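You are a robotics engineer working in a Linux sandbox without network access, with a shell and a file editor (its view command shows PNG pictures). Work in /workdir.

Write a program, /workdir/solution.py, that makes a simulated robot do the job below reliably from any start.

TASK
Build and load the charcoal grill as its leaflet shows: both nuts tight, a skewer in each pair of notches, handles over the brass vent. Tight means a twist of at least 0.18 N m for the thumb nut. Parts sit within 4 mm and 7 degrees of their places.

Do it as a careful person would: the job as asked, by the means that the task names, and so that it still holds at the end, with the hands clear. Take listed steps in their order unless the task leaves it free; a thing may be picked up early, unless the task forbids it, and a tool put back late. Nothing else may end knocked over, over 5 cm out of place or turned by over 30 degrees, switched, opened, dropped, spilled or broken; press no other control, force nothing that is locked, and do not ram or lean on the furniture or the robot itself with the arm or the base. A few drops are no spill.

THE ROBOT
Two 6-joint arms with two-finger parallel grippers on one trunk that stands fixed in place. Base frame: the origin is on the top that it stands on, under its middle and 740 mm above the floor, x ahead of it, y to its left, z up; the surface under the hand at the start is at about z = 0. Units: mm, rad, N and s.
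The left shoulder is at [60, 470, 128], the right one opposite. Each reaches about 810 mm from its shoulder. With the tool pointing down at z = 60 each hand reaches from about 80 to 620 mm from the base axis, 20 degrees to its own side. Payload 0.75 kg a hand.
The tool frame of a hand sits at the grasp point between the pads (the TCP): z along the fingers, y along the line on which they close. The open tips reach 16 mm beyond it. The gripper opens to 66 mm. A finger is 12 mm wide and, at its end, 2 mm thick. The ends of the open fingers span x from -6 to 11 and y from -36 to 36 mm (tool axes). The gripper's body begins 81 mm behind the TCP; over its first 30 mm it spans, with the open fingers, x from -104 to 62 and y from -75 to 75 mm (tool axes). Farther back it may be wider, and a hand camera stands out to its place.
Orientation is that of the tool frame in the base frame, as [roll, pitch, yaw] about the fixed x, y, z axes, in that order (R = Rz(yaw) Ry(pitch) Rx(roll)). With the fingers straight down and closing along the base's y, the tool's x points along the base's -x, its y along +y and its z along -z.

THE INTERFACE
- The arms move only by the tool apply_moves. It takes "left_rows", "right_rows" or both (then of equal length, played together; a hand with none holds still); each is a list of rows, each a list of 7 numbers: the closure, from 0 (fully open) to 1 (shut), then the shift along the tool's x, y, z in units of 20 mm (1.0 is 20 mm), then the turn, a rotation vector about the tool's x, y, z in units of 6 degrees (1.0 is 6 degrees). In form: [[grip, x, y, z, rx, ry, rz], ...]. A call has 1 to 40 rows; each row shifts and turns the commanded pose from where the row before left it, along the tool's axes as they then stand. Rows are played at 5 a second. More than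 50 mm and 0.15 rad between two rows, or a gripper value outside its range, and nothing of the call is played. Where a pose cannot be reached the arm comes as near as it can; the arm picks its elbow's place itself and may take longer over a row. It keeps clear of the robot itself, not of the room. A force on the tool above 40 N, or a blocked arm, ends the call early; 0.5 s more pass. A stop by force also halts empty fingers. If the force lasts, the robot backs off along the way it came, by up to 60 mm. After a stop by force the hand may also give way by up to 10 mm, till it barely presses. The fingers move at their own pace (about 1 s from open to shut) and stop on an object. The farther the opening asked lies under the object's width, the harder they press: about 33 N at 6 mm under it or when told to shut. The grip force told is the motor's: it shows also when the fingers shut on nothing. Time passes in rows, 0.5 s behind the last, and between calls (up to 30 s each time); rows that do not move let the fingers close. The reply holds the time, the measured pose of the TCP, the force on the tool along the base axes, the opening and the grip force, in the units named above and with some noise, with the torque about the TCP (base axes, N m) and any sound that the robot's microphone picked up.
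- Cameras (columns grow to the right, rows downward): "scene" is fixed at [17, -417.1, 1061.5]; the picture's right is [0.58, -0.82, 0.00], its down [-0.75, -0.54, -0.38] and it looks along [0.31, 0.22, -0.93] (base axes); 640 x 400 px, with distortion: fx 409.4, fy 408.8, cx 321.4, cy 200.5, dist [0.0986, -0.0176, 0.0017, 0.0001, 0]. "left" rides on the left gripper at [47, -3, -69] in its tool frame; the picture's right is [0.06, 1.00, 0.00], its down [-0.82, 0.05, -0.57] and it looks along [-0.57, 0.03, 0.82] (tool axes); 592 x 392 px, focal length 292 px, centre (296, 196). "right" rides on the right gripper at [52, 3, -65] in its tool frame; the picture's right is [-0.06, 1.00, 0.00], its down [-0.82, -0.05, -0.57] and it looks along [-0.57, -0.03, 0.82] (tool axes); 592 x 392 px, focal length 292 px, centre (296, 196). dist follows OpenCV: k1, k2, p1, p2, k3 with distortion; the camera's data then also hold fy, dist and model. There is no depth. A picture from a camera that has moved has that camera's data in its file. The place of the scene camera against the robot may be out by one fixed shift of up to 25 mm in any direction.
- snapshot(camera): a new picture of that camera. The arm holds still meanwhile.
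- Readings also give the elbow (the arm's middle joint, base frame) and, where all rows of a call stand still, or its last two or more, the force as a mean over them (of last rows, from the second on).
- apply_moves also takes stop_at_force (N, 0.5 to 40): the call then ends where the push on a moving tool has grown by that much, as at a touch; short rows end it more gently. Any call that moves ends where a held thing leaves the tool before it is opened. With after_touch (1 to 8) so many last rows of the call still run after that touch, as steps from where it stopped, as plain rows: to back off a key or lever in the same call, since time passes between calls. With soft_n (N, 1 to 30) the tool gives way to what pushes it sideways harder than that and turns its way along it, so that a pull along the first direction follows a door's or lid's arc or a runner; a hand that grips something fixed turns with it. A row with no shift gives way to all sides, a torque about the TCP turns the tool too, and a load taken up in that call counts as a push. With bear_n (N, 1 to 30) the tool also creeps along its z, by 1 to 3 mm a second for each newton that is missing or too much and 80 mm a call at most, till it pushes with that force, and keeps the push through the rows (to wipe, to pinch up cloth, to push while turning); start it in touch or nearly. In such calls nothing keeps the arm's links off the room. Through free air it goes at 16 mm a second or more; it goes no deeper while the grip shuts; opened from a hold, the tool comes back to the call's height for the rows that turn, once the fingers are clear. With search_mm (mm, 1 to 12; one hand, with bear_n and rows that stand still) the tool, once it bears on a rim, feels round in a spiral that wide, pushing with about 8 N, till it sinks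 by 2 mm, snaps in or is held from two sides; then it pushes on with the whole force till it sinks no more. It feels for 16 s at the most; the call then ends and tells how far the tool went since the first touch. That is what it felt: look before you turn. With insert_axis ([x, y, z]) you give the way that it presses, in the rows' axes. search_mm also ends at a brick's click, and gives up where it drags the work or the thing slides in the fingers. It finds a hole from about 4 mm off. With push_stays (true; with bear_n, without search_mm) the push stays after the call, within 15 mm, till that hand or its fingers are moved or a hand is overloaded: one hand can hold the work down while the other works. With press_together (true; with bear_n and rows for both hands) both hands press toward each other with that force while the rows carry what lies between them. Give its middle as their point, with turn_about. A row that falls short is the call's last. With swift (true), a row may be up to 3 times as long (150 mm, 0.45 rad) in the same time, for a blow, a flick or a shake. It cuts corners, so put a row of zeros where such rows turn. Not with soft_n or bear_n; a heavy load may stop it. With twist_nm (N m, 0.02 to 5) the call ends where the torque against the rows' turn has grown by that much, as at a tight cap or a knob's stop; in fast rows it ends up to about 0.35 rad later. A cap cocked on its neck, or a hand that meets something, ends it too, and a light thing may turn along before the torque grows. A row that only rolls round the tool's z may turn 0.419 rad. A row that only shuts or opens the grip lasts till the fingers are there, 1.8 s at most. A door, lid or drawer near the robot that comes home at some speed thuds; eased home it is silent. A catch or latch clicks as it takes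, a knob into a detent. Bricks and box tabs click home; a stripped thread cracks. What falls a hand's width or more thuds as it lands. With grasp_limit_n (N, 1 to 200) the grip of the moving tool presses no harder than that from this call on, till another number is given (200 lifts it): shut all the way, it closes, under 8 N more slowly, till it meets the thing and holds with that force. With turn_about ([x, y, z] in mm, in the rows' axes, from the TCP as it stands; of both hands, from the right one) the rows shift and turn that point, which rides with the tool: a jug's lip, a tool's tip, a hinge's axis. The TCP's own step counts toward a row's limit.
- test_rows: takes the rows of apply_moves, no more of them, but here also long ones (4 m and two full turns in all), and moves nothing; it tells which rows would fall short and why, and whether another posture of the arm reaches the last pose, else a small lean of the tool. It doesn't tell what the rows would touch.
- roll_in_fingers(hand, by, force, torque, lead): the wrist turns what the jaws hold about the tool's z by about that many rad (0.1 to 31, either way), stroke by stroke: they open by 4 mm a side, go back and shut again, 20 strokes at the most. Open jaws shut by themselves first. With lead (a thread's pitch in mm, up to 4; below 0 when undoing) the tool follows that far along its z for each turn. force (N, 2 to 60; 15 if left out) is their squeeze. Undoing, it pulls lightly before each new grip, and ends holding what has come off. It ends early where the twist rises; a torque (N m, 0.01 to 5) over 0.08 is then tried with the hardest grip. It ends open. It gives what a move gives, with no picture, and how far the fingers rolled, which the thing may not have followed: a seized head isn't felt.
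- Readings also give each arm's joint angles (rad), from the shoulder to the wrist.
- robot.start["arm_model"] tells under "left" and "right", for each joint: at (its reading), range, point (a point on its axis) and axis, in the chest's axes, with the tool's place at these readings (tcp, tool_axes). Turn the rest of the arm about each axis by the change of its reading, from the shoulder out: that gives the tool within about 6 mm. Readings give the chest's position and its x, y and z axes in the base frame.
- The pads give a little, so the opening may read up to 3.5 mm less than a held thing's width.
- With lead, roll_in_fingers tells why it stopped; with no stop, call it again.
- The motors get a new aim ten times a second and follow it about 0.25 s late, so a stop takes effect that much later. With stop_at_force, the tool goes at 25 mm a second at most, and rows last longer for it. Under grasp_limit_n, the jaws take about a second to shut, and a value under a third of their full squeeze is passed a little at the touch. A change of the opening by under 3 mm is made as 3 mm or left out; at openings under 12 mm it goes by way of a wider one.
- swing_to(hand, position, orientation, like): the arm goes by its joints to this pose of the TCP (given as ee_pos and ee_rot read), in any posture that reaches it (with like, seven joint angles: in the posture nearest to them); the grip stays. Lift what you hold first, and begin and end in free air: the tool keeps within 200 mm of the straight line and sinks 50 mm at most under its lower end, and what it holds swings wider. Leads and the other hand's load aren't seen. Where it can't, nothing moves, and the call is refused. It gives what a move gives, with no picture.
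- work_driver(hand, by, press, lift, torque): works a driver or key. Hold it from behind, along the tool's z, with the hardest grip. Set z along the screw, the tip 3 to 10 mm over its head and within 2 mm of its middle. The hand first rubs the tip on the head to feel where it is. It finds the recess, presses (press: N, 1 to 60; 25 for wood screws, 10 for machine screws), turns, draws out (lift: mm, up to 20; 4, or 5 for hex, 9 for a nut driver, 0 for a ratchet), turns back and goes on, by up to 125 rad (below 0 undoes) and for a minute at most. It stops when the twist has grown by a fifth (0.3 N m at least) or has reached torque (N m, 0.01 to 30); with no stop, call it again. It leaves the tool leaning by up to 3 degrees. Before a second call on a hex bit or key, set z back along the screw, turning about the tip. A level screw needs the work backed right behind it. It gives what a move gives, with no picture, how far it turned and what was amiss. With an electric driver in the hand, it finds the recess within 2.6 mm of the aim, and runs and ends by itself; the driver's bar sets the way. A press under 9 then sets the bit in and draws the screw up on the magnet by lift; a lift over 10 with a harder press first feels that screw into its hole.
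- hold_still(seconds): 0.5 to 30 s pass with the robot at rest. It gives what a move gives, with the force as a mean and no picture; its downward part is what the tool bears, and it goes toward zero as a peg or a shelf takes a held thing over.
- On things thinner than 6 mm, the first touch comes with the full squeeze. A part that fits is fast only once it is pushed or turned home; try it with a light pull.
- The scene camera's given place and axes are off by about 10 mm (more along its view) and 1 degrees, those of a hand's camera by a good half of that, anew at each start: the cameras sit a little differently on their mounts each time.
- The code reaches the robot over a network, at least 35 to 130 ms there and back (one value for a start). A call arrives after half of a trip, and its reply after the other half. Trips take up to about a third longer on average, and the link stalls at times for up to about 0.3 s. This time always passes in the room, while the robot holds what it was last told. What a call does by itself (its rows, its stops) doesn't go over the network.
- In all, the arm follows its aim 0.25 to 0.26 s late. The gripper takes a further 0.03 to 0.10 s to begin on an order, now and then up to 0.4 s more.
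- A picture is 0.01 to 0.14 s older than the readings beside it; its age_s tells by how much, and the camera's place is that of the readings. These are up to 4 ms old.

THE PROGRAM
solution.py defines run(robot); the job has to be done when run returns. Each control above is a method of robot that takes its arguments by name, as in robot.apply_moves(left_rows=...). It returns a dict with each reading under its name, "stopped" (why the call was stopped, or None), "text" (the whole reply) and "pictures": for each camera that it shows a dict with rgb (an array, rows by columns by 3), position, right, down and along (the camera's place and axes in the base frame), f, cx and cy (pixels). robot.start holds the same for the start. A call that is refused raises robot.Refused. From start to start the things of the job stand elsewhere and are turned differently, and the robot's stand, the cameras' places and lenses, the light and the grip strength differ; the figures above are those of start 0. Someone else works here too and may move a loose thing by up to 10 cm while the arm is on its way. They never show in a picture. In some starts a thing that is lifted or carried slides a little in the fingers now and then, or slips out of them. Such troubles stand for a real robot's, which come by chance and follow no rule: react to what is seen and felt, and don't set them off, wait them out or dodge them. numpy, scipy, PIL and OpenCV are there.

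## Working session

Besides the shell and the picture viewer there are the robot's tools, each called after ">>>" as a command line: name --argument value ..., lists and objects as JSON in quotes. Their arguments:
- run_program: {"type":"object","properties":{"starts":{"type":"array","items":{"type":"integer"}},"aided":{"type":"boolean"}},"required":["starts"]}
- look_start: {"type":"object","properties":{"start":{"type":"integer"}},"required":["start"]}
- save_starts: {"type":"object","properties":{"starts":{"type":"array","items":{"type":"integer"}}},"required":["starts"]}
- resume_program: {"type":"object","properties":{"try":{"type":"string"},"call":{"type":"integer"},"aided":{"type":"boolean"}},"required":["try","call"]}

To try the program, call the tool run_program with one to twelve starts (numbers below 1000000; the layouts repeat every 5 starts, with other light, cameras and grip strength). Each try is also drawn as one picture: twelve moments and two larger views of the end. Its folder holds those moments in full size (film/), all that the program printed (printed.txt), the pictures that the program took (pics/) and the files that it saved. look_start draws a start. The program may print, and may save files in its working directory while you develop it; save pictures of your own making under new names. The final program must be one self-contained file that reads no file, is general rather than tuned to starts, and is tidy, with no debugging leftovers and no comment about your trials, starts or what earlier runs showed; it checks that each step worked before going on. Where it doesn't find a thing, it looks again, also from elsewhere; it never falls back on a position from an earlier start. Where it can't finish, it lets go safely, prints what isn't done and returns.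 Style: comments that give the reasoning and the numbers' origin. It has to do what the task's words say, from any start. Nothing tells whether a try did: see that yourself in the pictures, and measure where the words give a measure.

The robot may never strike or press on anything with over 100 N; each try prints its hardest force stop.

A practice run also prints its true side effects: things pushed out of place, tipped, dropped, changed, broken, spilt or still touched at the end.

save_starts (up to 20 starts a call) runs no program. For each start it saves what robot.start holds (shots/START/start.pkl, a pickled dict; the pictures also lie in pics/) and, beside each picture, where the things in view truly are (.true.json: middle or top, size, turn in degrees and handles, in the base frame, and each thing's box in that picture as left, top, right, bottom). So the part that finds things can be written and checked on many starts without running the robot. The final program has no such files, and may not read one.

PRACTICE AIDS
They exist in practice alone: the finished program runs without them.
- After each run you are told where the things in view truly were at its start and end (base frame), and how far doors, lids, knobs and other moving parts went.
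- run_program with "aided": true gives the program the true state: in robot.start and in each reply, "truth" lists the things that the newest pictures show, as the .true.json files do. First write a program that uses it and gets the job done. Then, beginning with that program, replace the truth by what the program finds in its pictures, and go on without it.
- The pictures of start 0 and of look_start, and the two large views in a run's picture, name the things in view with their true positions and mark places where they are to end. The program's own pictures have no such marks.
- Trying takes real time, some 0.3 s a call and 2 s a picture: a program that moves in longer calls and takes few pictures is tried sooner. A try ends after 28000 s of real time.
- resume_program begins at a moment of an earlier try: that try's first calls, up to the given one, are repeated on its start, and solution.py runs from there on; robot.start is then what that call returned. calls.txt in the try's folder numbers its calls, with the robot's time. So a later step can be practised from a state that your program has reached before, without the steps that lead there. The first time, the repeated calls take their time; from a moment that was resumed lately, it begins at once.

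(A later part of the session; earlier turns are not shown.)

```bash
cd /workdir && cat src/40_view.py src/50_find.py
```

```text
# ---------------------------------------------------------------- measuring in pictures

FIXED = np.array([1e-3] * 3 + [1e-6] * 3)
RESTING = np.array([20, 20, 0.02, 2e-4, 2e-4, 0.3])  # free to slide and turn on its support
ROUGHLY = np.array([20, 20, 2, 0.002, 0.002, 0.3])  # likewise, with the support's height in doubt


class Body:
    """One thing of the kit and where it is believed to be."""

    def __init__(self, kind, T):
        self.kind, self.shape, self.T = kind, SHAPES[kind], T


class View:
    """A hand camera's picture with the camera's pose T."""

    def __init__(self, picture, calibration):
        self.rgb, self.f = np.asarray(picture["rgb"]), picture["f"]
        self.centre = np.array([picture["cx"] - 0.5, picture["cy"]])  # in array indices
        self.calibration = calibration
        self.q = calibration.read_joints(self.stated_pose(picture) @ inv(calibration.mount))
        self.T = calibration.camera(self.q)
        self.image = cv2.GaussianBlur(self.rgb.astype(np.float32), (0, 0), 0.7)
        self.mask = np.zeros(self.rgb.shape[:2], np.uint8)

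    @staticmethod
    def stated_pose(picture):
        u, _, vt = np.linalg.svd(np.c_[picture["right"], picture["down"], picture["along"]])
        return pose(picture["position"], u @ vt)

    def pixels(self, seen):
        return seen[..., :2] / np.maximum(seen[..., 2:], 1) * self.f + self.centre

    def project(self, points):
        return self.pixels(carry(inv(self.T), points))

    def clear(self, uv, border=3, mask=None):
        """Which pixels lie in the picture and are not masked."""
        mask = self.mask if mask is None else mask
        ok = ((uv > border) & (uv < np.array(mask.shape[::-1]) - 1 - border)).all(-1)
        column, row = uv[ok].round().astype(int).T
        ok[ok] = mask[row, column] == 0
        return ok

    def silhouette(self, solids, T, grow):
        mask = np.zeros_like(self.mask)
        for corners in solids:
            seen = carry(inv(self.T) @ T, corners)
            ahead, behind = seen[seen[:, 2] > 5], seen[seen[:, 2] <= 5]
            if len(ahead):
                cuts = [a + (b - a) * (a[2] - 5) / (a[2] - b[2]) for a in ahead for b in behind]
                outline = self.pixels(np.vstack([ahead, *cuts])).round().astype(np.int32)
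                cv2.fillConvexPoly(mask, cv2.convexHull(outline), 1)
        return cv2.dilate(mask, np.ones((2 * grow + 1,) * 2, np.uint8))

    def visible(self, body, scene):
        """Indices of the body's edge points that this picture should show."""
        shape, eye = body.shape, carry(inv(body.T), self.T[:3, 3])
        rays = unit(shape.points - eye)
        left, right = (rays * shape.left).sum(1) < 0, (rays * shape.right).sum(1) < 0
        seen = carry(inv(self.T) @ body.T, shape.points)
        i = np.nonzero(np.where(shape.smooth, left != right, left | right) & (seen[:, 2] > 25)
                       & (np.abs((rays * shape.along).sum(1)) < 0.97) & self.clear(self.pixels(seen)))[0]
        if len(i):
            i = i[~shape.hides(eye, shape.points[i], -0.05)]
        for other in scene:
            if len(i) and other is not body:
                back = inv(other.T)
                i = i[~other.shape.hides(carry(back, self.T[:3, 3]), carry(back @ body.T, shape.points[i]), 0.3)]
        return i


class Edges:
    """What a picture shows across a body's expected edges, to `reach` pixels either side."""

    def __init__(self, view, body, index, reach):
        self.reach, self.index = reach, index
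        M = inv(view.T) @ body.T
        points = body.shape.points[index]
        seen = carry(M, points)
        uv = view.pixels(seen)
        along = unit(view.pixels(carry(M, points + 0.2 * body.shape.along[index])) - uv)
        across = np.c_[-along[:, 1], along[:, 0]]

        # Contrast in half-pixel steps, averaged over three lines side by side.
        line = uv[:, None] + 0.5 * np.arange(-2 * reach - 1, 2 * reach + 2)[:, None] * across[:, None]
        colour = sum(cv2.remap(view.image, (line + k * along[:, None]).astype(np.float32), None,
                               cv2.INTER_LINEAR, borderMode=cv2.BORDER_REPLICATE) for k in (-1.5, 0, 1.5)) / 3
        change = norm(colour[:, 2:] - colour[:, :-2], axis=2) * view.clear(line[:, 1:-1], 1)
        # Dividing by the root of the brightness evens out dark and bright parts.
        self.contrast = 4.6 * change / np.sqrt(colour[:, 1:-1].mean(2) + 6)

        # Peaks above the grain, placed to a fraction of a pixel by a parabola.
        a, b, c = change[:, :-2], change[:, 1:-1], change[:, 2:]
        peak = (b >= a) & (b > c) & (a > 0) & (c > 0) & (self.contrast[:, 1:-1] > 2.5)
        place = np.arange(1, 4 * reach) + 0.5 * (a - c) / np.minimum(a - 2 * b + c, -1e-6)
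        self.offsets = np.where(peak, place / 2 - reach, 0)
        self.strength = peak * np.minimum(self.contrast[:, 1:-1] / 15, 1)

        # How far each point moves across its edge per step of the body or of the camera.
        slope = np.c_[across, -(across * seen[:, :2]).sum(1) / seen[:, 2]] * view.f / seen[:, 2:]
        self.by_camera = -np.c_[slope, np.cross(seen, slope)]
        slope = slope @ M[:3, :3]
        self.by_body = np.c_[slope, np.cross(points, slope)]

    def match(self, expected, width):
        """Each point's best peak near the expected offset, and a weight for it."""
        weights = self.strength / (1 + ((self.offsets.T - expected).T / width) ** 2) ** 2
        rows, best = np.arange(len(weights)), weights.argmax(1)
        return self.offsets[rows, best], weights[rows, best]


COARSE_TO_FINE = ((7, 3.0), (4, 1.5), (3, 0.7))  # search reach and match width in pixels
WIDE_SEARCH = ((16, 8.0), *COARSE_TO_FINE)
STEADY = np.array([0.3] * 3 + [0.001] * 3)  # what a calibrated camera pose may still be off by


def fit(views, scene, free, landmarks=(), calibrations=(), slack=STEADY, stages=COARSE_TO_FINE):
    """Adjusts poses till the bodies' edges lie on those in the pictures.

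    `free` maps a body to how far it may be off, in its own axes. Landmarks stay put and
    steady the cameras, each of which may differ by `slack` from its calibrated pose. The
    calibrations given are refined along with the bodies.
    """
    spreads = [*free.values(), *[c.SPREAD for c in calibrations]]
    ends = np.cumsum([0] + [len(s) for s in spreads])
    slot = {item: slice(a, b) for item, a, b in zip([*free, *calibrations], ends, ends[1:])}
    stiffness = 1 / np.concatenate([[], *spreads]) ** 2
    anchors = {item: item.T for item in [*free, *views]}
    shown = [[(b, view.visible(b, scene)) for b in [*free, *landmarks]] for view in views]
    for reach, width in stages:
        drift = np.concatenate([[], *[between(anchors[b], b.T) for b in free], *[c.errors for c in calibrations]])
        terms = []
        for view, bodies in zip(views, shown):
            # Each view's unknowns are the shared ones followed by its own camera step.
            tie = np.c_[np.zeros((6, ends[-1])), np.eye(6)]
            if view.calibration in calibrations:
                tie[:, slot[view.calibration]] = -view.calibration.camera_slopes(view.q)
                anchors[view] = view.calibration.camera(view.q)
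            terms.append((tie / slack[:, None], between(view.T, anchors[view]) / slack,
                          [(b, Edges(view, b, i, reach)) for b, i in bodies if len(i)]))
        shared, own = np.zeros(ends[-1]), np.zeros((len(views), 6))
        for _ in range(5):
            H, g, blocks = np.diag(stiffness), -stiffness * drift, []
            for (tie, gap, seen), camera_step in zip(terms, own):
                A, b = tie.T @ tie, tie.T @ gap
                for body, edges in seen:
                    columns, J = np.arange(ends[-1], ends[-1] + 6), edges.by_camera
                    if body in free:
                        columns, J = np.r_[slot[body], columns], np.c_[edges.by_body, J]
                    offsets, weights = edges.match(J @ np.r_[shared, camera_step][columns], width)
                    A[np.ix_(columns, columns)] += J.T * weights @ J
                    b[columns] += J.T @ (weights * offsets)
                block = np.linalg.solve(A[-6:, -6:], np.c_[A[-6:, :-6], b[-6:]])
                H += A[:-6, :-6] - A[:-6, -6:] @ block[:, :-1]
                g += b[:-6] - A[:-6, -6:] @ block[:, -1]
                blocks.append(block)
            shared = np.linalg.solve(H, g)
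            own = [block[:, -1] - block[:, :-1] @ shared for block in blocks]
        for view, camera_step in zip(views, own):
            view.T = view.T @ step(camera_step)
        for body in free:
            body.T = body.T @ step(shared[slot[body]])
        for calibration in calibrations:
            calibration.errors = calibration.errors + shared[slot[calibration]]


def support(views, scene, body):
    """The share of the body's expected edges that the pictures show, and how many points were expected.

    A thing that has moved lengthwise still fits along most of its length, so the worst
    sixth of it makes up half of the result.
    """
    found, place = [], []
    for view in views:
        index = view.visible(body, scene)
        if len(index):
            found.extend(Edges(view, body, index, 3).match(0, 1.5)[1] > 0.17)
            place.extend(body.shape.points[index, 0])
    if not found:
        return 0.0, 0
    share, sixths = np.mean(found), np.linspace(*np.sort(body.shape.corners[:, 0])[[0, -1]], 7)
    hits, expected = (np.histogram(place, sixths, weights=w)[0] for w in (np.array(found, float), None))
    return (share + ((hits + 10 * share) / (expected + 10)).min()) / 2, len(found)


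def calibrate_by_features(views, calibrations):
    """A first calibration that needs no known thing: rays to matching spots must meet."""
    sift, features = cv2.SIFT_create(500, contrastThreshold=0.02), []
    for view in views:
        spots, codes = sift.detectAndCompute(cv2.convertScaleAbs(16 * np.sqrt(view.image.mean(2))), 1 - view.mask)
        if len(spots) > 1:
            uv = np.array([s.pt for s in spots])
            rays = unit(np.c_[(uv - view.centre) / view.f, np.ones(len(uv))])
            features.append((views.index(view), rays, np.sqrt(codes / codes.sum(1, keepdims=True))))
    pairs = []
    for (a, rays_a, codes_a), (b, rays_b, codes_b) in itertools.combinations(features, 2):
        unlike = 1 - codes_a @ codes_b.T
        best, ranked = unlike.argmin(1), np.partition(unlike, 1, axis=1)
        good = (ranked[:, 0] < 0.55 * ranked[:, 1]) & (unlike.argmin(0)[best] == np.arange(len(best)))
        pairs += [[a, b, *rays_a[k], *rays_b[best[k]]] for k in np.nonzero(good)[0]]
    pairs = np.array(pairs).reshape(-1, 8)
    first, second = pairs[:, :2].astype(int).T

    def misses(errors):
        change = dict(zip(calibrations, errors.reshape(len(calibrations), -1)))
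        T = np.array([v.calibration.camera(v.q, change[v.calibration]) for v in views])
        ray_a = np.einsum("nij,nj->ni", T[first, :3, :3], pairs[:, 2:5])
        ray_b = np.einsum("nij,nj->ni", T[second, :3, :3], pairs[:, 5:8])
        baseline = T[second, :3, 3] - T[first, :3, 3]
        plane_a, plane_b = np.cross(baseline, ray_a), np.cross(baseline, ray_b)
        return views[0].f * (plane_a * ray_b).sum(1) / np.sqrt((plane_a ** 2 + plane_b ** 2).sum(1) + 1e-9)

    spread = np.tile(Calibration.SPREAD, len(calibrations))
    x = np.zeros(len(spread))
    for width in (30, 20, 10, 5, 3, 2, 1.5, 1, 1, 1):
        miss = misses(x * spread)
        if width in (30, 5, 1.5):
            J = np.array([(misses((x + 0.01 * d) * spread) - miss) / 0.01 for d in np.eye(len(x))]).T
        weights = 1 / (width + miss ** 2 / width) ** 2
        x -= np.linalg.solve(J.T * weights @ J + np.eye(len(x)), J.T @ (weights * miss) + x)
    for calibration, change in zip(calibrations, (x * spread).reshape(len(calibrations), -1)):
        calibration.errors = calibration.errors + change
    for view in views:
        view.T = view.calibration.camera(view.q)


# ---------------------------------------------------------------- finding things

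def tints(rgb):
    """Sorts colours by their red and blue against green, which light and shade hardly change."""
    level = np.log(rgb + 4.0)
    red, blue = level[..., 0] - level[..., 1], level[..., 2] - level[..., 1]
    green = (red < -0.11) & (blue < -0.04) & (red + blue < -0.24)
    warm = (red > 0) & (red - blue > 0.2)
    return {"green": green, "grey": ~green & (red - blue < 0.3), "clay": warm | (rgb.min(-1) > 170),
            "brass": (blue < -0.45) & (red > 0) & (red < 0.45), "red": (red > 0.4) & (blue > -0.25)}


TINT = {"long brick": "clay", "short brick": "clay", "nut": "brass", "skewer": "red"}  # all else is grey


class Survey:
    """Pictures laid onto level planes: an edge agrees in all of them only at its own height."""

    CELL, BINS, LEVEL = 1.5, 12, 3.0  # mm per cell, directions of an edge, mm between planes

    def __init__(self, views, known, area):
        self.views, self.origin = views, np.array(area[::2], float)
        self.size = tuple(int(n) for n in (area[1::2] - self.origin) / self.CELL)
        self.open = [1 - np.max([v.mask] + [v.silhouette(b.shape.solids, b.T, 2) for b in known], axis=0)
                     for v in views]
        self.edge_maps, self.tint_maps = {}, {}

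    def laid(self, z):
        """Yields each view's window on the plane, its colours there and where they count."""
        cells = np.array([[self.CELL, 0, self.origin[0]], [0, self.CELL, self.origin[1]], [0, 0, z], [0, 0, 1]])
        for view, unmasked in zip(self.views, self.open):
            # Rays flatter than 35 degrees are too coarse to be of use.
            foot, radius = (view.T[:2, 3] - self.origin) / self.CELL, 1.4 * (view.T[2, 3] - z) / self.CELL
            lens = np.array([[view.f, 0, view.centre[0]], [0, view.f, view.centre[1]], [0, 0, 1]])
            H, flags = lens @ inv(view.T)[:3] @ cells, cv2.WARP_INVERSE_MAP
            valid = cv2.warpPerspective(unmasked, H, self.size, flags=flags)
            valid &= cv2.circle(np.zeros_like(valid), (int(foot[0]), int(foot[1])), max(0, int(radius)), 1, -1)
            valid = cv2.erode(valid, np.ones((5, 5), np.uint8))
            x, y, w, h = cv2.boundingRect(valid)
            if min(w, h) > 8:
                window, H = np.s_[y:y + h, x:x + w], H @ [[1, 0, x], [0, 1, y], [0, 0, 1]]
                yield window, cv2.warpPerspective(view.image, H, (w, h), flags=flags | cv2.INTER_LINEAR), valid[window]

    def edges(self, z):
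        """For each direction, the share of the views that show such an edge at height z."""
        if z not in self.edge_maps:
            total = np.zeros((self.BINS + 1, *self.size[::-1]), np.float32)
            for window, colours, valid in self.laid(z):
                root = np.sqrt(colours + 6)
                dx, dy = cv2.Sobel(root, -1, 1, 0), cv2.Sobel(root, -1, 0, 1)
                cos, sin = (cv2.transform(m, np.ones((1, 3))) for m in (dx * dx - dy * dy, 2 * dx * dy))
                power = cv2.magnitude(cos, sin) + 1e-6
                strength = np.clip(np.sqrt(power) / 4 - 0.25, 0, 1) * valid
                for k, angle in enumerate(np.arange(self.BINS) * 2 * np.pi / self.BINS):
                    aligned = cv2.addWeighted(cos, -np.cos(angle), sin, -np.sin(angle), 0) / power
                    total[k][window] += np.clip(5 * aligned - 3.6, 0, 1) * strength
                total[-1][window] += valid
            self.edge_maps[z] = (255 * total[:-1] / (total[-1] + 0.7)).astype(np.uint8)
        return self.edge_maps[z]

    def tint(self, name, z):
        """The share of the views that show this tint at height z."""
        if (name, z) not in self.tint_maps:
            total = np.zeros((2, *self.size[::-1]), np.float32)
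            for window, colours, valid in self.laid(z):
                total[0][window] += tints(colours)[name] * valid
                total[1][window] += valid
            self.tint_maps[name, z] = (255 * total[0] / (total[1] + 0.1)).astype(np.uint8)
        return self.tint_maps[name, z]

    def gather(self, maps, points):
        """For each cell, the mean of the maps at these offsets from it."""
        total, (w, h) = np.zeros(self.size[::-1], np.uint16), self.size
        for values, (x, y) in zip(maps, (points[:, :2] / self.CELL).round().astype(int)):
            if abs(x) < w and abs(y) < h:
                total[max(0, -y):h - max(0, y), max(0, -x):w - max(0, x)] += \
                    values[max(0, y):h + min(0, y), max(0, x):w + min(0, x)]
        return total.astype(np.float32) / (255 * len(points))

    def candidates(self, kind, lie, count):
        """The likeliest poses of a thing that lies in this way, with their scores."""
        shape, up = SHAPES[kind], lie[2, :3]
        points, along = carry(lie, shape.points), shape.along @ lie[:3, :3].T
        left, right = shape.left @ up > 0.01, shape.right @ up > 0.01
        outline = ((left != right) & (np.abs(along[:, 2]) < 0.1)
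                   & ~shape.hides(1e4 * up, shape.points, -0.05))
        levels = (points[:, 2] / self.LEVEL).round() * self.LEVEL
        outline &= (levels[:, None] == levels[outline]).mean(1) > 0.12
        outline = np.nonzero(outline)[0]
        outline = outline[np.linspace(0, len(outline) - 1, 60).astype(int)]
        ring = np.array([(x, y, 0) for x in (-1, -0.5, 0, 0.5, 1) for y in (-1, 0, 1) if 1 in (abs(x), abs(y))])
        ring *= points.max(0) + 8

        best, yaws = np.zeros((2, *self.size[::-1]), np.float32)
        for yaw in np.arange(0, np.pi * (2 if kind == "skewer" else 1), 2.5 / shape.radius):
            bins = ((np.arctan2(along[:, 1], along[:, 0]) + yaw) / np.pi * self.BINS).round().astype(int)
            score = self.gather([self.edges(levels[i])[bins[i] % self.BINS] for i in outline],
                                carry(turn(z=yaw), points[outline]))
            if kind != "skewer":  # those lie on a tray; all else has the green table round it
                score *= 0.5 + 0.5 * self.gather([self.tint("green", 0)] * len(ring), carry(turn(z=yaw), ring))
            yaws[score > best] = yaw
            best = np.maximum(best, score)
        best *= 0.3 + 0.7 / 255 * cv2.blur(self.tint(TINT.get(kind, "grey"), levels[outline].max()), (7, 7))
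        found = []
        for _ in range(count):
            _, score, _, (x, y) = cv2.minMaxLoc(best)
            found.append((score, flat(*self.origin + self.CELL * np.array([x, y]), 0, yaws[y, x]) @ lie))
            cv2.circle(best, (x, y), 12, 0, -1)
        return found

    def leaflet(self):
        """The leaflet's pose, from the notch that it cuts out of the table's green."""
        green, y = self.tint("green", 0), np.linspace(-204, 204, 24)
        inside = np.array([(4, v) for v in y] + [(x, s * 204) for x in (10, 20, 30, 40) for s in (-1, 1)])
        outside = np.array([(-4, v) for v in y] + [(x, s * 218) for x in (0, 5, 10, 15) for s in (-1, 1)])
        options = []
        for yaw in np.arange(-20, 20, 0.8) * DEG:
            R = turn(z=yaw)[:2, :2]
            contrast = self.gather([green] * 32, outside @ R.T) - self.gather([green] * 32, inside @ R.T)
            _, score, _, cell = cv2.minMaxLoc(contrast)
            options.append((score, *self.origin + self.CELL * np.array(cell), 0, yaw))
        score, *place = max(options)
        return [Body("leaflet", flat(*place))] if score > 0.4 else []

    def walls(self):
        """A wall may stand wherever the table is seen to end, ahead and on the right."""
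        green = cv2.morphologyEx((self.tint("green", 0) > 128).astype(np.uint8), cv2.MORPH_OPEN, np.ones((7, 7)))
        rim = cv2.convexHull(cv2.findNonZero(green))[:, 0] * self.CELL + self.origin
        middle, walls = (rim.min(0) + rim.max(0)) / 2, []
        for side in (0, -90):
            reach, yaw = min((((rim - middle) @ turn(z=yaw)[:2, 0]).max(), yaw)
                             for yaw in (side + np.arange(-8, 8, 0.25)) * DEG)
            walls.append(Body("wall", flat(*middle, 0, yaw) @ shift(x=reach)))
        return walls


def colours(views, scene, body, points):
    """The colours that the views show at these points of the body, where nothing hides them."""
    found, points = [], carry(body.T, points)
    for view in views:
        uv = view.project(points)
        shown = view.clear(uv) & (carry(inv(view.T), points)[:, 2] > 25)
        for other in {body, *scene}:
            shown &= ~other.shape.hides(carry(inv(other.T), view.T[:3, 3]), carry(inv(other.T), points), -0.05)
        found.extend(view.image[tuple(uv[shown].round().astype(int).T[::-1])])
    return np.array(found).reshape(-1, 3)


def gap(shape, T, body):
    """A lower bound on the distance between a shape at pose T and a body, up to 30 mm."""
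    least = 30.0
    for a, b, M in ((shape, body.shape, inv(body.T) @ T), (body.shape, shape, inv(T) @ body.T)):
        if norm(carry(M, a.centre) - b.centre) < a.radius + b.radius + least:
            points = carry(M, a.points)
            near = ((points > b.corners.min(0) - 30) & (points < b.corners.max(0) + 30)).all(1)
            least = b.distance(points[near]).min(initial=least)
    return least


# Tall and telling things come first, so that they are masked while the others are sought.
SEARCH_ORDER = ("case", "long brick", "short brick", "nut", "skewer", "clamp", "rest", "grate", "log")


def discover(views, scene, wanted, area):
    """Bodies for as many of the wanted kinds as the views show in the area."""
    known = list(scene)
    for kind in [k for k in SEARCH_ORDER if k in wanted]:
        count, options = wanted.count(kind), []
        for score, T in Survey(views, known, area).candidates(kind, shift(z=5 * (kind == "skewer")), count + 4):
            body = Body(kind, T)
            if score > 0.15 and all(gap(body.shape, T, other) > -3 for other in known):
                fit(views, known, {body: ROUGHLY}, slack=FIXED)
                options.append((support(views, known, body)[0], score, body))
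        dbg(kind, [(round(float(a), 2), round(b, 2)) for a, b, c in options])
        for share, score, body in sorted(options, key=lambda o: -o[0] ** 2 * o[1]):
            if count and share > 0.6 and all(gap(body.shape, body.T, other) > -3 for other in known):
                known.append(body)
                count -= 1
    return known[len(scene):]
```

```bash
cd /workdir && cat src/60_arm.py
```

```text
# ---------------------------------------------------------------- moving one arm

class Trouble(Exception):
    """A step did not work out."""


@functools.lru_cache(maxsize=None)
def hand_shape(opening):
    """Fingers, slide bar, camera, bracket and wrist in the tool frame."""
    return Shape(finger_solids(opening) + [box(-25, 25, -75, 75, -115, -81), box(25, 64, -25, 25, -115, -64),
                                           box(-104, -25, -35, 35, -150, -93), box(-40, 40, -40, 40, -230, -115)], 8)


class Arm:
    """One arm, moved by where its tool truly is to be."""

    def __init__(self, robot, side):
        self.robot, self.side, self.outward = robot, side, 1 if side == "left" else -1
        reading = self.reading(robot.start)
        mount = inv(reading) @ View.stated_pose(robot.start["pictures"][side])
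        self.calibration = Calibration(shift(60, 470 * self.outward, 128), mount)
        self.aim, self.aim_known = reading, False  # the commanded pose, in the readings' terms
        self.closure = 0.0
        self.elbow_room = np.inf  # from the shoulder to a wall beside it
        self.learnt_lag = np.zeros((2, 6))  # per joint, for turning down and up
        self.held, self.hold = None, None  # the part in the fingers and its pose in the tool frame
        self.note(robot.start)

    def reading(self, reply):
        return pose(reply[self.side + "_ee_pos"], Rotation.from_euler("xyz", reply[self.side + "_ee_rot"]).as_matrix())

    def note(self, reply):
        self.q = self.calibration.read_joints(self.reading(reply))
        self.opening = reply[self.side + "_opening"]
        if self.held:
            self.held.T = self.tool @ self.hold

    @property
    def tool(self):
        return self.calibration.tool(self.q)

    def joints_for(self, T):
        return self.calibration.joints_for(T)

    def leeway(self, q):
        """The room that a posture leaves, in mm: for the elbow before a wall's sill, and for the
        joints (50 mm to the rad) before limits that lie a little inside their ranges."""
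        elbow_out = self.outward * (300 * np.sin(q[1]) + 27) * np.sin(q[0]) + 24 * abs(np.cos(q[0])) + 87
        spare = np.minimum(q - (-2, -0.9, 0.62, -2.5, 0.3, -2.9), (2, 1.15, 2.9, 2.5, 2.1, 2.9) - q)
        return min(self.elbow_room - elbow_out, 50 * spare.min())

    def reaches(self, T, leeway=0):
        return T is not None and self.leeway(self.joints_for(T)) > leeway

    def lag(self, q, ways):
        """How far the aim must lead each joint for it to reach q, turning in these ways (-1 to 1).

        Shoulder and elbow sag by 2.7 mrad per N m. Friction holds every joint back by a few
        mrad more; what these figures miss is learnt from the readings.
        """
        torques = weight_torques(q, PARTS[self.held.kind].mass if self.held else 0)
        friction = np.array([1.7, 4.5 + 1.25 * abs(torques[1]), 8, 2, 4, 2]) / 1000
        down, up = self.learnt_lag
        return ways * friction - torques * [0, 0.0027, 0.0027, 0, 0, 0] + down + (up - down) * (1 + ways) / 2

    def row(self, d=np.zeros(6)):
        return [self.closure, *(d / np.repeat((20, 6 * DEG), 3)).tolist()]

    def apply(self, rows, **options):
        """Plays rows; returns why the robot stopped early, if it did."""
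        for k in range(0, len(rows), 40):
            reply = self.robot.apply_moves(**{self.side + "_rows": rows[k:k + 40]}, **options)
            self.note(reply)
            if reply["stopped"]:
                self.aim, self.aim_known = self.reading(reply), False
                return reply["stopped"]
        return None

    def play(self, aims, still=0):
        """Leads the aim through these postures, in rows that keep under the limits for a row."""
        poses = [self.aim]
        for q in aims:
            start = self.calibration.read_joints(poses[-1])
            for count in itertools.count(1):
                leg = [self.calibration.read_pose(p) for p in np.linspace(start, q, count + 1)]
                if all(norm(d[:3]) < 35 and norm(d[3:]) < 0.13 for d in map(between, leg, leg[1:])):
                    break
            poses += leg[1:]
        poses += poses[-1:] * still
        self.aim = poses[-1]
        stopped = self.apply([self.row(d) for d in map(between, poses, poses[1:])])
        if stopped:
            raise Trouble(f"the {self.side} arm was stopped: {stopped}")

    def spin(self, to, lead=0.0, **options):
        """Turns the last joint alone to an angle, advancing by `lead` a turn; returns why it stopped early."""
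        angle = to - self.calibration.read_joints(self.aim)[5]
        way, count = np.array([0, 0, lead * angle / (2 * np.pi), 0, 0, angle]), int(abs(angle) / 0.3) + 1
        self.aim = self.aim @ step(way)
        return self.apply([self.row(way / count)] * count, **options)

    def neutral_aim(self):
        """The aim at which the arm stays where it is without pushing on anything."""
        return self.calibration.read_pose(self.q + self.lag(self.q, 0))

    def reset_aim(self):
        """The robot doesn't tell its commanded pose; at first and after a stop it is set outright."""
        self.aim = self.neutral_aim()
        self.note(self.robot.swing_to(hand=self.side, position=self.aim[:3, 3].tolist(),
                                      orientation=Rotation.from_matrix(self.aim[:3, :3]).as_euler("xyz").tolist()))
        self.aim_known = True

    def swing(self, postures):
        """Goes through the postures by the joints, in free air."""
        if not self.aim_known:
            self.reset_aim()
        self.play([q + self.lag(q, np.sign(q - before)) for before, q in zip([self.q, *postures], postures)], still=2)

    def glide(self, *poses, pace=10, learn=False):
        """Moves the tool straight from pose to pose at `pace` mm a row."""
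        postures, ways = [self.q], []
        for start, end in zip([self.tool, *poses], poses):
            way = between(start, end)
            count = int(max(norm(way[:3]), 100 * norm(way[3:])) / pace) + 1
            for k in range(1, count + 1):
                postures.append(self.joints_for(start @ step(way * k / count)))
                ways.append(np.clip((postures[-1] - postures[-2]) * count / 0.002, -1, 1))
        # The first row only takes up the friction, so that all joints set off together.
        self.play([q + self.lag(q, w) for q, w in zip(postures, [ways[0], *ways])], still=1)
        if learn and self.aim_known:
            share = 0.18 + 0.1 * np.outer((-1, 1), ways[-1])
            self.learnt_lag += share * np.clip(postures[-1] - self.q, -0.008, 0.008)
            dbg('LAG', self.side, self.held and self.held.kind, self.q, ways[-1], self.calibration.read_joints(self.aim), postures[-1] - postures[-2])
        dbg('   glide', (self.tool[:3, 3] - poses[-1][:3, 3]).round(1), np.degrees(between(poses[-1], self.tool)[3:]).round(1), ((postures[-1] - self.q) * 1000).round(1), ways[-1].round())

    def settle(self, T, tolerance=0.7):
        """Comes down to T through free air, and again from above while the readings lie beside it."""
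        self.glide(T, learn=True)
        for _ in range(3):
            if norm((self.tool[:3, 3] - T[:3, 3]) * (1, 1, 0.5)) > tolerance:
                self.glide(shift(z=6) @ T, T, learn=True)

    def set_fingers(self, opening, squeeze=200):
        """Works the fingers, first easing the arm so that it neither sinks nor springs aside."""
        before, self.aim = self.aim, self.neutral_aim()
        easing = self.row(between(before, self.aim))
        self.closure = float(np.clip(1 - opening / 66, 0, 1))
        self.apply([easing, self.row(), self.row()], grasp_limit_n=squeeze)

    def twist(self):
        """Turns the nut between the fingers on a little; True if it bears the twist asked for."""
        reply = self.robot.roll_in_fingers(hand=self.side, by=2.0, force=40, lead=PITCH, torque=TWIST)
        self.note(reply)
        self.aim, self.aim_known = self.neutral_aim(), False
        self.set_fingers(46)
        slipping = re.search(r"slip, at about ([0-9.]+)", reply["text"])
        return "rose to the torque" in reply["text"] or bool(slipping) and float(slipping[1]) >= 0.2

    def look(self):
        view = View(self.robot.snapshot(camera=self.side)["pictures"][self.side], self.calibration)
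        view.mask = view.silhouette(finger_solids(self.opening), self.calibration.tool(view.q), 4)
        return view
```

```bash
cd /workdir && cat src/70_bench.py
```

```text
# ---------------------------------------------------------------- both arms at the table

KIT = ["case", "grate"] + ["long brick", "skewer"] * 4 + ["log"] * 3 + ["short brick", "clamp", "nut", "rest"] * 2
TABLE = np.array([20, 820, -700, 480])  # the area within the arms' reach: x from, to, y from, to
CARRY_HEIGHT = 90  # hands and loads travel above the tallest loose part, a standing brick


class Bench:
    """Knows what lies where, and moves the arms between those things."""

    def __init__(self, robot):
        self.right, self.left = Arm(robot, "right"), Arm(robot, "left")
        self.random = np.random.default_rng(0)
        self.loose, self.built = [], []
        self.own_body = [Body("mast", np.eye(4)), *[Body("arm stand", shift(60, y)) for y in (-470, 470)]]
        # Till the room has been measured, it is taken to be cramped.
        self.room = [Body("clutter", shift(z=130)), Body("wall", flat(590, 0)), Body("wall", flat(0, -555, 0, -np.pi / 2))]
        self.right.elbow_room = 115

    @property
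    def things(self):
        return self.built + self.loose

    @property
    def scene(self):
        return self.things + [b for b in self.room if b.kind == "leaflet"]

    # ---- finding a way

    def clearance(self, T, opening, load=None, hold=None, load_counts=True):
        """How far a hand at T, and the load that it holds, stay from everything else."""
        others = [b for b in self.things + self.room + self.own_body if b is not load]
        movers = [(hand_shape(round(opening)), T)] + ([(load.shape, T @ hold)] if load and load_counts else [])
        return min(gap(shape, at, body) for shape, at in movers for body in others)

    def lowest(self, arm, T):
        points = carry(T, hand_shape(round(arm.opening)).corners)
        if arm.held:
            points = np.vstack([points, carry(T @ arm.hold, arm.held.shape.corners)])
        return points[:, 2].min()

    def raised(self, arm, T, by):
        """The tool pose so far above T, leaning about the fingertips where the arm needs that."""
        radial = unit((T - arm.calibration.shoulder)[:2, 3])
        tips = shift(*carry(T, (0, 0, 16)))
        for leeway, lean in itertools.product((0, -2), np.array([0, -3, 3, -6, 6, -10, 10, -15, 15]) * DEG):
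            above = shift(z=by) @ tips @ turn(-lean * radial[1], lean * radial[0]) @ inv(tips) @ T
            if arm.reaches(above, leeway):
                return above
        return None

    def route(self, arm, goal, tries=60):
        """Postures that lead to the goal posture clear of everything, or None."""
        def room_at(q):
            T = arm.calibration.tool(q)
            return self.clearance(T, arm.opening, arm.held, arm.hold), self.lowest(arm, T), arm.leeway(q)

        def passable(a, b):
            way = np.linspace(a, b, int(np.abs((b - a) * (20, 20, 20, 10, 10, 5)).max()) + 3)[1:]
            return all((room_at(q) >= needed).all() for q in way)

        needed = np.min([(15, CARRY_HEIGHT, 0), room_at(arm.q), room_at(goal)], axis=0) - 3
        # The direct way first, then ever higher arches, then arches bent aside at random.
        for attempt, by in enumerate([0, 25, 60, 110] * tries):
            ends = [(q, self.raised(arm, arm.calibration.tool(q), by)) for q in (arm.q, goal)]
            first, last = (q if T is None else arm.joints_for(T) for q, T in ends)
            middle = (first + last) / 2 + (attempt > 3) * self.random.normal(0, (0.2, 0.2, 0.3, 0.2, 0.3, 0.6))
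            postures = [first, middle, last, goal] if by else [middle, goal]
            if all(map(passable, [arm.q, *postures], postures)):
                return postures
        return None

    @staticmethod
    def rest_posture(arm):
        return arm.joints_for(shift(380, 380 * arm.outward, 220) @ DOWN)

    def travel(self, arm, T):
        self.park(self.left if arm is self.right else self.right)
        postures = self.route(arm, arm.joints_for(T))
        if postures is None:
            raise Trouble(f"the {arm.side} arm finds no free way")
        arm.swing(postures)

    def park(self, arm):
        goal = self.rest_posture(arm)
        if np.abs(arm.q - goal).max() > 0.2:
            postures = self.route(arm, goal)
            if postures is None:
                raise Trouble(f"the {arm.side} arm finds no free way")
            arm.swing(postures)

    # ---- looking

    def look_at(self, arm, point, side=None):
        """A picture of the point from some free viewpoint, toward `side` of it if given; or no picture."""
        self.park(self.left if arm is self.right else self.right)
        if arm.closure and not arm.held:
            arm.set_fingers(66)
        for _ in range(3000):
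            yaw, pitch, roll, distance = self.random.uniform((-np.pi, -0.6, -0.3, 220), (np.pi, 0.5, 0.3, 340))
            eye = arm.calibration.mount[:3, 3] + distance * np.array([-0.3, 0, 0.95])
            T = flat(*point, yaw) @ turn(y=pitch) @ DOWN @ turn(x=roll) @ shift(*-eye)
            q = arm.joints_for(T)
            if (arm.leeway(q) > 0 and T[1, 3] < 340 and self.lowest(arm, T) > 140
                    and (side is None or unit(carry(T, arm.calibration.mount[:3, 3]) - point) @ side > 0.3)
                    and self.clearance(T, arm.opening, arm.held, arm.hold) > 12):
                postures = self.route(arm, q, 2)
                if postures:
                    arm.swing(postures)
                    return [arm.look()]
        return []

    def nearest_arm(self, point):
        return self.left if point[1] > 40 else self.right

    def survey(self):
        """Looks the table over from many postures, which also calibrates arms and cameras."""
        targets = {self.right: [(x, y) for y in (-480, -400, -280, -160, -60, 30) for x in (230, 340, 470)],
                   self.left: [(x, y) for y in (270, 170, 70, -60) for x in (200, 350, 480)]}
        views = [view for arm, points in targets.items() for x, y in points for view in self.look_at(arm, (x, y, 20))]
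        calibrations = [self.right.calibration, self.left.calibration]
        calibrate_by_features(views, calibrations)
        table = Survey(views, [], TABLE)
        leaflet, walls = table.leaflet(), table.walls()
        for _ in range(3):
            self.loose = discover(views, leaflet + walls + self.own_body, KIT, TABLE)
            if len(self.loose) == len(KIT):
                break
            views += [view for arm, points in targets.items() for x, y in self.random.permutation(points)[:6]
                      for view in self.look_at(arm, (x, y, 20))]
        for body in self.loose:
            body.T = flat(*body.T[:2, 3], body.T[2, 3] * (body.kind == "skewer"), yaw_of(body.T))
            self.tell_ends(views, body)
        for _ in range(2):
            fit(views, self.loose + leaflet, {b: ROUGHLY if b.kind == "skewer" else RESTING for b in self.loose},
                calibrations=calibrations)
        self.room = leaflet + walls
        self.right.elbow_room = -carry(inv(walls[1].T) @ self.right.calibration.shoulder,
                                       self.right.calibration.errors[6:9])[0]
        dbg('survey', len(views), 'elbow room', self.right.elbow_room, [(b.kind, b.T[:3, 3].round(), round(yaw_of(b.T) / DEG), round(float(support(views, self.scene, b)[0]), 2) if b in self.loose else 0) for b in self.loose + self.room])
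        return views

    def tell_ends(self, views, body):
        """A clamp's outline is the same both ways round; its dark hole tells them apart."""
        if body.kind == "clamp":
            here, opposite = (colours(views, self.scene, body, [(0, y, 15)]) for y in (-15.5, 15.5))
            if len(here) and len(opposite) and here.mean() > opposite.mean():
                body.T = body.T @ turn(z=np.pi)

    def search(self, kind, x, y):
        """Looks for a part that is not where it was, first near there and then farther off."""
        views = []
        for radius in (60, 150, 260):
            for angle in self.random.uniform(0, 2) + np.arange(4) * np.pi / 2:
                point = np.clip((x + radius * np.cos(angle), y + radius * np.sin(angle), 20),
                                (140, -500, 20), (520, 330, 20))
                views += self.look_at(self.nearest_arm((x, y)), point)
            area = np.array([x, x, y, y]) + (radius + 100 + SHAPES[kind].radius) * np.array([-1, 1, -1, 1])
            for body in discover(views, self.things + self.room + self.own_body, [kind], area):
                dbg('refound', kind, x, y, body.T[:3, 3])
                self.tell_ends(views, body)
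                self.loose.append(body)
                return body
        raise Trouble(f"a {kind} is nowhere to be seen")

    def check(self, arm, body):
        """Measures a part anew from where the hand is; False if it or a neighbour has been moved."""
        views, before = [arm.look()], body.T
        fit(views, self.scene, {body: RESTING}, slack=FIXED, stages=WIDE_SEARCH)
        shares = {b: support(views, self.scene, b) for b in self.loose if norm((b.T - body.T)[:3, 3]) < 150}
        dbg(' check', body.kind, between(before, body.T), [(b.kind, round(float(s), 2), n) for b, (s, n) in shares.items()])
        dbgv(views[0], self.things, 'check')
        if shares[body][0] < 0.5:
            body.T = before
            self.lift_clear(arm)
            self.loose.remove(body)
            self.search(body.kind, *before[:2, 3])
            return False
        return True

    def lift_clear(self, arm):
        """Raises the hand and its load straight up to where they may travel."""
        T = arm.tool
        heights = {by: self.raised(arm, T, by) for by in range(max(0, int(CARRY_HEIGHT - self.lowest(arm, T))), 140, 5)}
        by = max((by for by in heights if heights[by] is not None), default=0,
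                 key=lambda by: min(12, self.clearance(heights[by], arm.opening, arm.held, arm.hold)))
        if by:
            arm.glide(*[P for P in (self.raised(arm, T, by / 2), heights[by]) if P is not None], pace=15)

    # ---- taking and putting down

    def grips(self, kind):
        """Tool poses in the part's frame, the most upright first."""
        part = PARTS[kind]
        return [flat(*part.tips, yaw * DEG) @ DOWN @ turn(y=pitch * DEG) @ turn(x=roll * DEG) @ shift(-2, 0, -16)
                for roll in (sorted(range(-24, 25, 3), key=abs) if kind == "skewer" else (0,))
                for pitch in (0, 7, -7, 15, -15, 25, -25, 35, -35) for yaw in part.turns]

    def fits(self, arm, body, at, grip, opening, margin):
        """Whether the hand can come down on, and rise from, the part if that lies `at`."""
        T = at @ grip
        if not arm.reaches(T):
            return False
        rise = max(CARRY_HEIGHT - at[2, 3], 35)
        poses = [T, shift(z=10) @ T, self.raised(arm, T, rise / 2), self.raised(arm, T, rise)]
        return (all(map(arm.reaches, poses))
                and all(self.clearance(P, opening, body, load_counts=False) > margin for P in poses))

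    def ways_to_take(self, arm, body, at, goals):
        """Yields grips, with their openings, that suit both the part's pose and one of the goals."""
        part = PARTS[body.kind]
        for margin in (4, 1.5):
            for grip in self.grips(body.kind):
                opening = next((o for o in part.openings if self.fits(arm, body, at, grip, o, margin)), None)
                if opening and any(self.fits(arm, body, goal, grip, part.width + 2, 0) for goal in goals):
                    yield grip, opening

    def take(self, arm, body, goals):
        """Picks the part up in a way that suits one of the goals."""
        grip, opening = next(self.ways_to_take(arm, body, body.T, goals), (None, None))
        if grip is None:
            raise Trouble(f"the {arm.side} hand has no grip on the {body.kind}")
        dbg(' grip', arm.side, opening, (np.arcsin(grip[2, :2]) / DEG).round())
        T = body.T @ grip
        self.travel(arm, self.raised(arm, T, CARRY_HEIGHT + 10 - carry(T, (0, 0, 16))[2]))
        arm.set_fingers(opening, PARTS[body.kind].squeeze)
        if not self.check(arm, body):
            raise Trouble(f"the {body.kind} had been moved")
        arm.settle(shift(z=body.shape.corners[:, 2].max() - PARTS[body.kind].tips[2] + 4) @ body.T @ grip, 1.5)
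        arm.settle(body.T @ grip, 1.2)
        arm.set_fingers(0, PARTS[body.kind].squeeze)
        dbg(' gripped', body.kind, arm.opening)
        if not -5 < arm.opening - PARTS[body.kind].width < 2.5:
            arm.set_fingers(opening)
            raise Trouble(f"the fingers missed the {body.kind}")
        # Shutting centres the part between the fingers and squares it to them.
        hold = inv(arm.tool) @ body.T
        across = hold[:3, :3] @ unit(grip[:3, 1] * (1, 1, 0))
        tips = shift(*PARTS[body.kind].tips)
        hold = hold @ tips
        hold = pose(hold[:3, 3] * (1, 0, 1), turn(*np.cross(across, (0, 1, 0)))[:3, :3] @ hold[:3, :3]) @ inv(tips)
        arm.held, arm.hold = body, hold
        self.lift_clear(arm)
        self.measure_hold(arm)

    def measure_hold(self, arm):
        """Looks how the part lies in the fingers, between which it may slide and swivel."""
        view, body = arm.look(), arm.held
        spread = np.abs(arm.hold[:3, :3].T) @ np.array([[3, 0.7, 3], [0.015, 0.06, 0.015]]).T
        fit([view], self.scene, {body: spread.T.ravel()}, slack=FIXED, stages=WIDE_SEARCH)
        share, n = support([view], self.scene, body)
        dbg(' hold', body.kind, between(arm.tool @ arm.hold, body.T) * [1, 1, 1, 57, 57, 57], round(float(share), 2), n, arm.opening)
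        dbgv(view, self.things, 'hold')
        arm.hold = inv(arm.tool) @ body.T
        return view

    def lower(self, arm, goal, press=3):
        """Lowers the held part onto its goal; returns how far above the goal it has stopped."""
        left = arm.held.T[2, 3] - goal[2, 3]
        while True:
            aim = max(left - 12, -press)
            arm.glide(shift(z=aim) @ goal @ inv(arm.hold), pace=5)
            before, left = left, arm.held.T[2, 3] - goal[2, 3]
            if aim == -press or left > before - 6:
                return left

    def let_go(self, arm, spare=10):
        """Eases the squeeze before opening, or the springy pads would flick a light part."""
        arm.set_fingers(0, 2)
        dbg(' eased', arm.opening, arm.robot.last[arm.side + '_finger_force'])
        arm.set_fingers(PARTS[arm.held.kind].width + spare, 2)
        arm.held = None
        self.lift_clear(arm)

    def hand_over(self, body, goals):
        """The left arm puts a part down where the right arm reaches it."""
        spots = sorted(itertools.product(range(120, 400, 20), range(-60, 141, 20)),
                       key=lambda p: np.hypot(p[0] - 60, 470 + abs(p[1])) + 0.5 * max(0, 200 - p[0]))
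        for (x, y), yaw in itertools.product(spots, (0, 30, -30, 60, -60, 90)):
            spot = flat(x, y, 0, yaw * DEG + np.pi * (body.T[0, 0] < 0))
            if (all(gap(body.shape, spot, b) > 15 for b in self.scene + self.own_body if b is not body)
                    and next(self.ways_to_take(self.right, body, spot, goals), None)
                    and next(self.ways_to_take(self.left, body, body.T, [spot]), None)):
                break
        else:
            raise Trouble(f"there is no room to hand the {body.kind} over")
        dbg(' spot', spot[:2, 3], yaw)
        arm = self.left
        self.take(arm, body, [spot])
        self.travel(arm, self.raised(arm, spot @ inv(arm.hold), CARRY_HEIGHT))
        self.measure_hold(arm)
        T = spot @ inv(arm.hold)
        arm.glide(self.raised(arm, T, CARRY_HEIGHT / 2), shift(z=6) @ T, pace=15, learn=True)
        dbg(' down', self.lower(arm, spot, 2))
        self.let_go(arm)
        body.T = flat(*body.T[:2, 3], 0, yaw_of(body.T))
```

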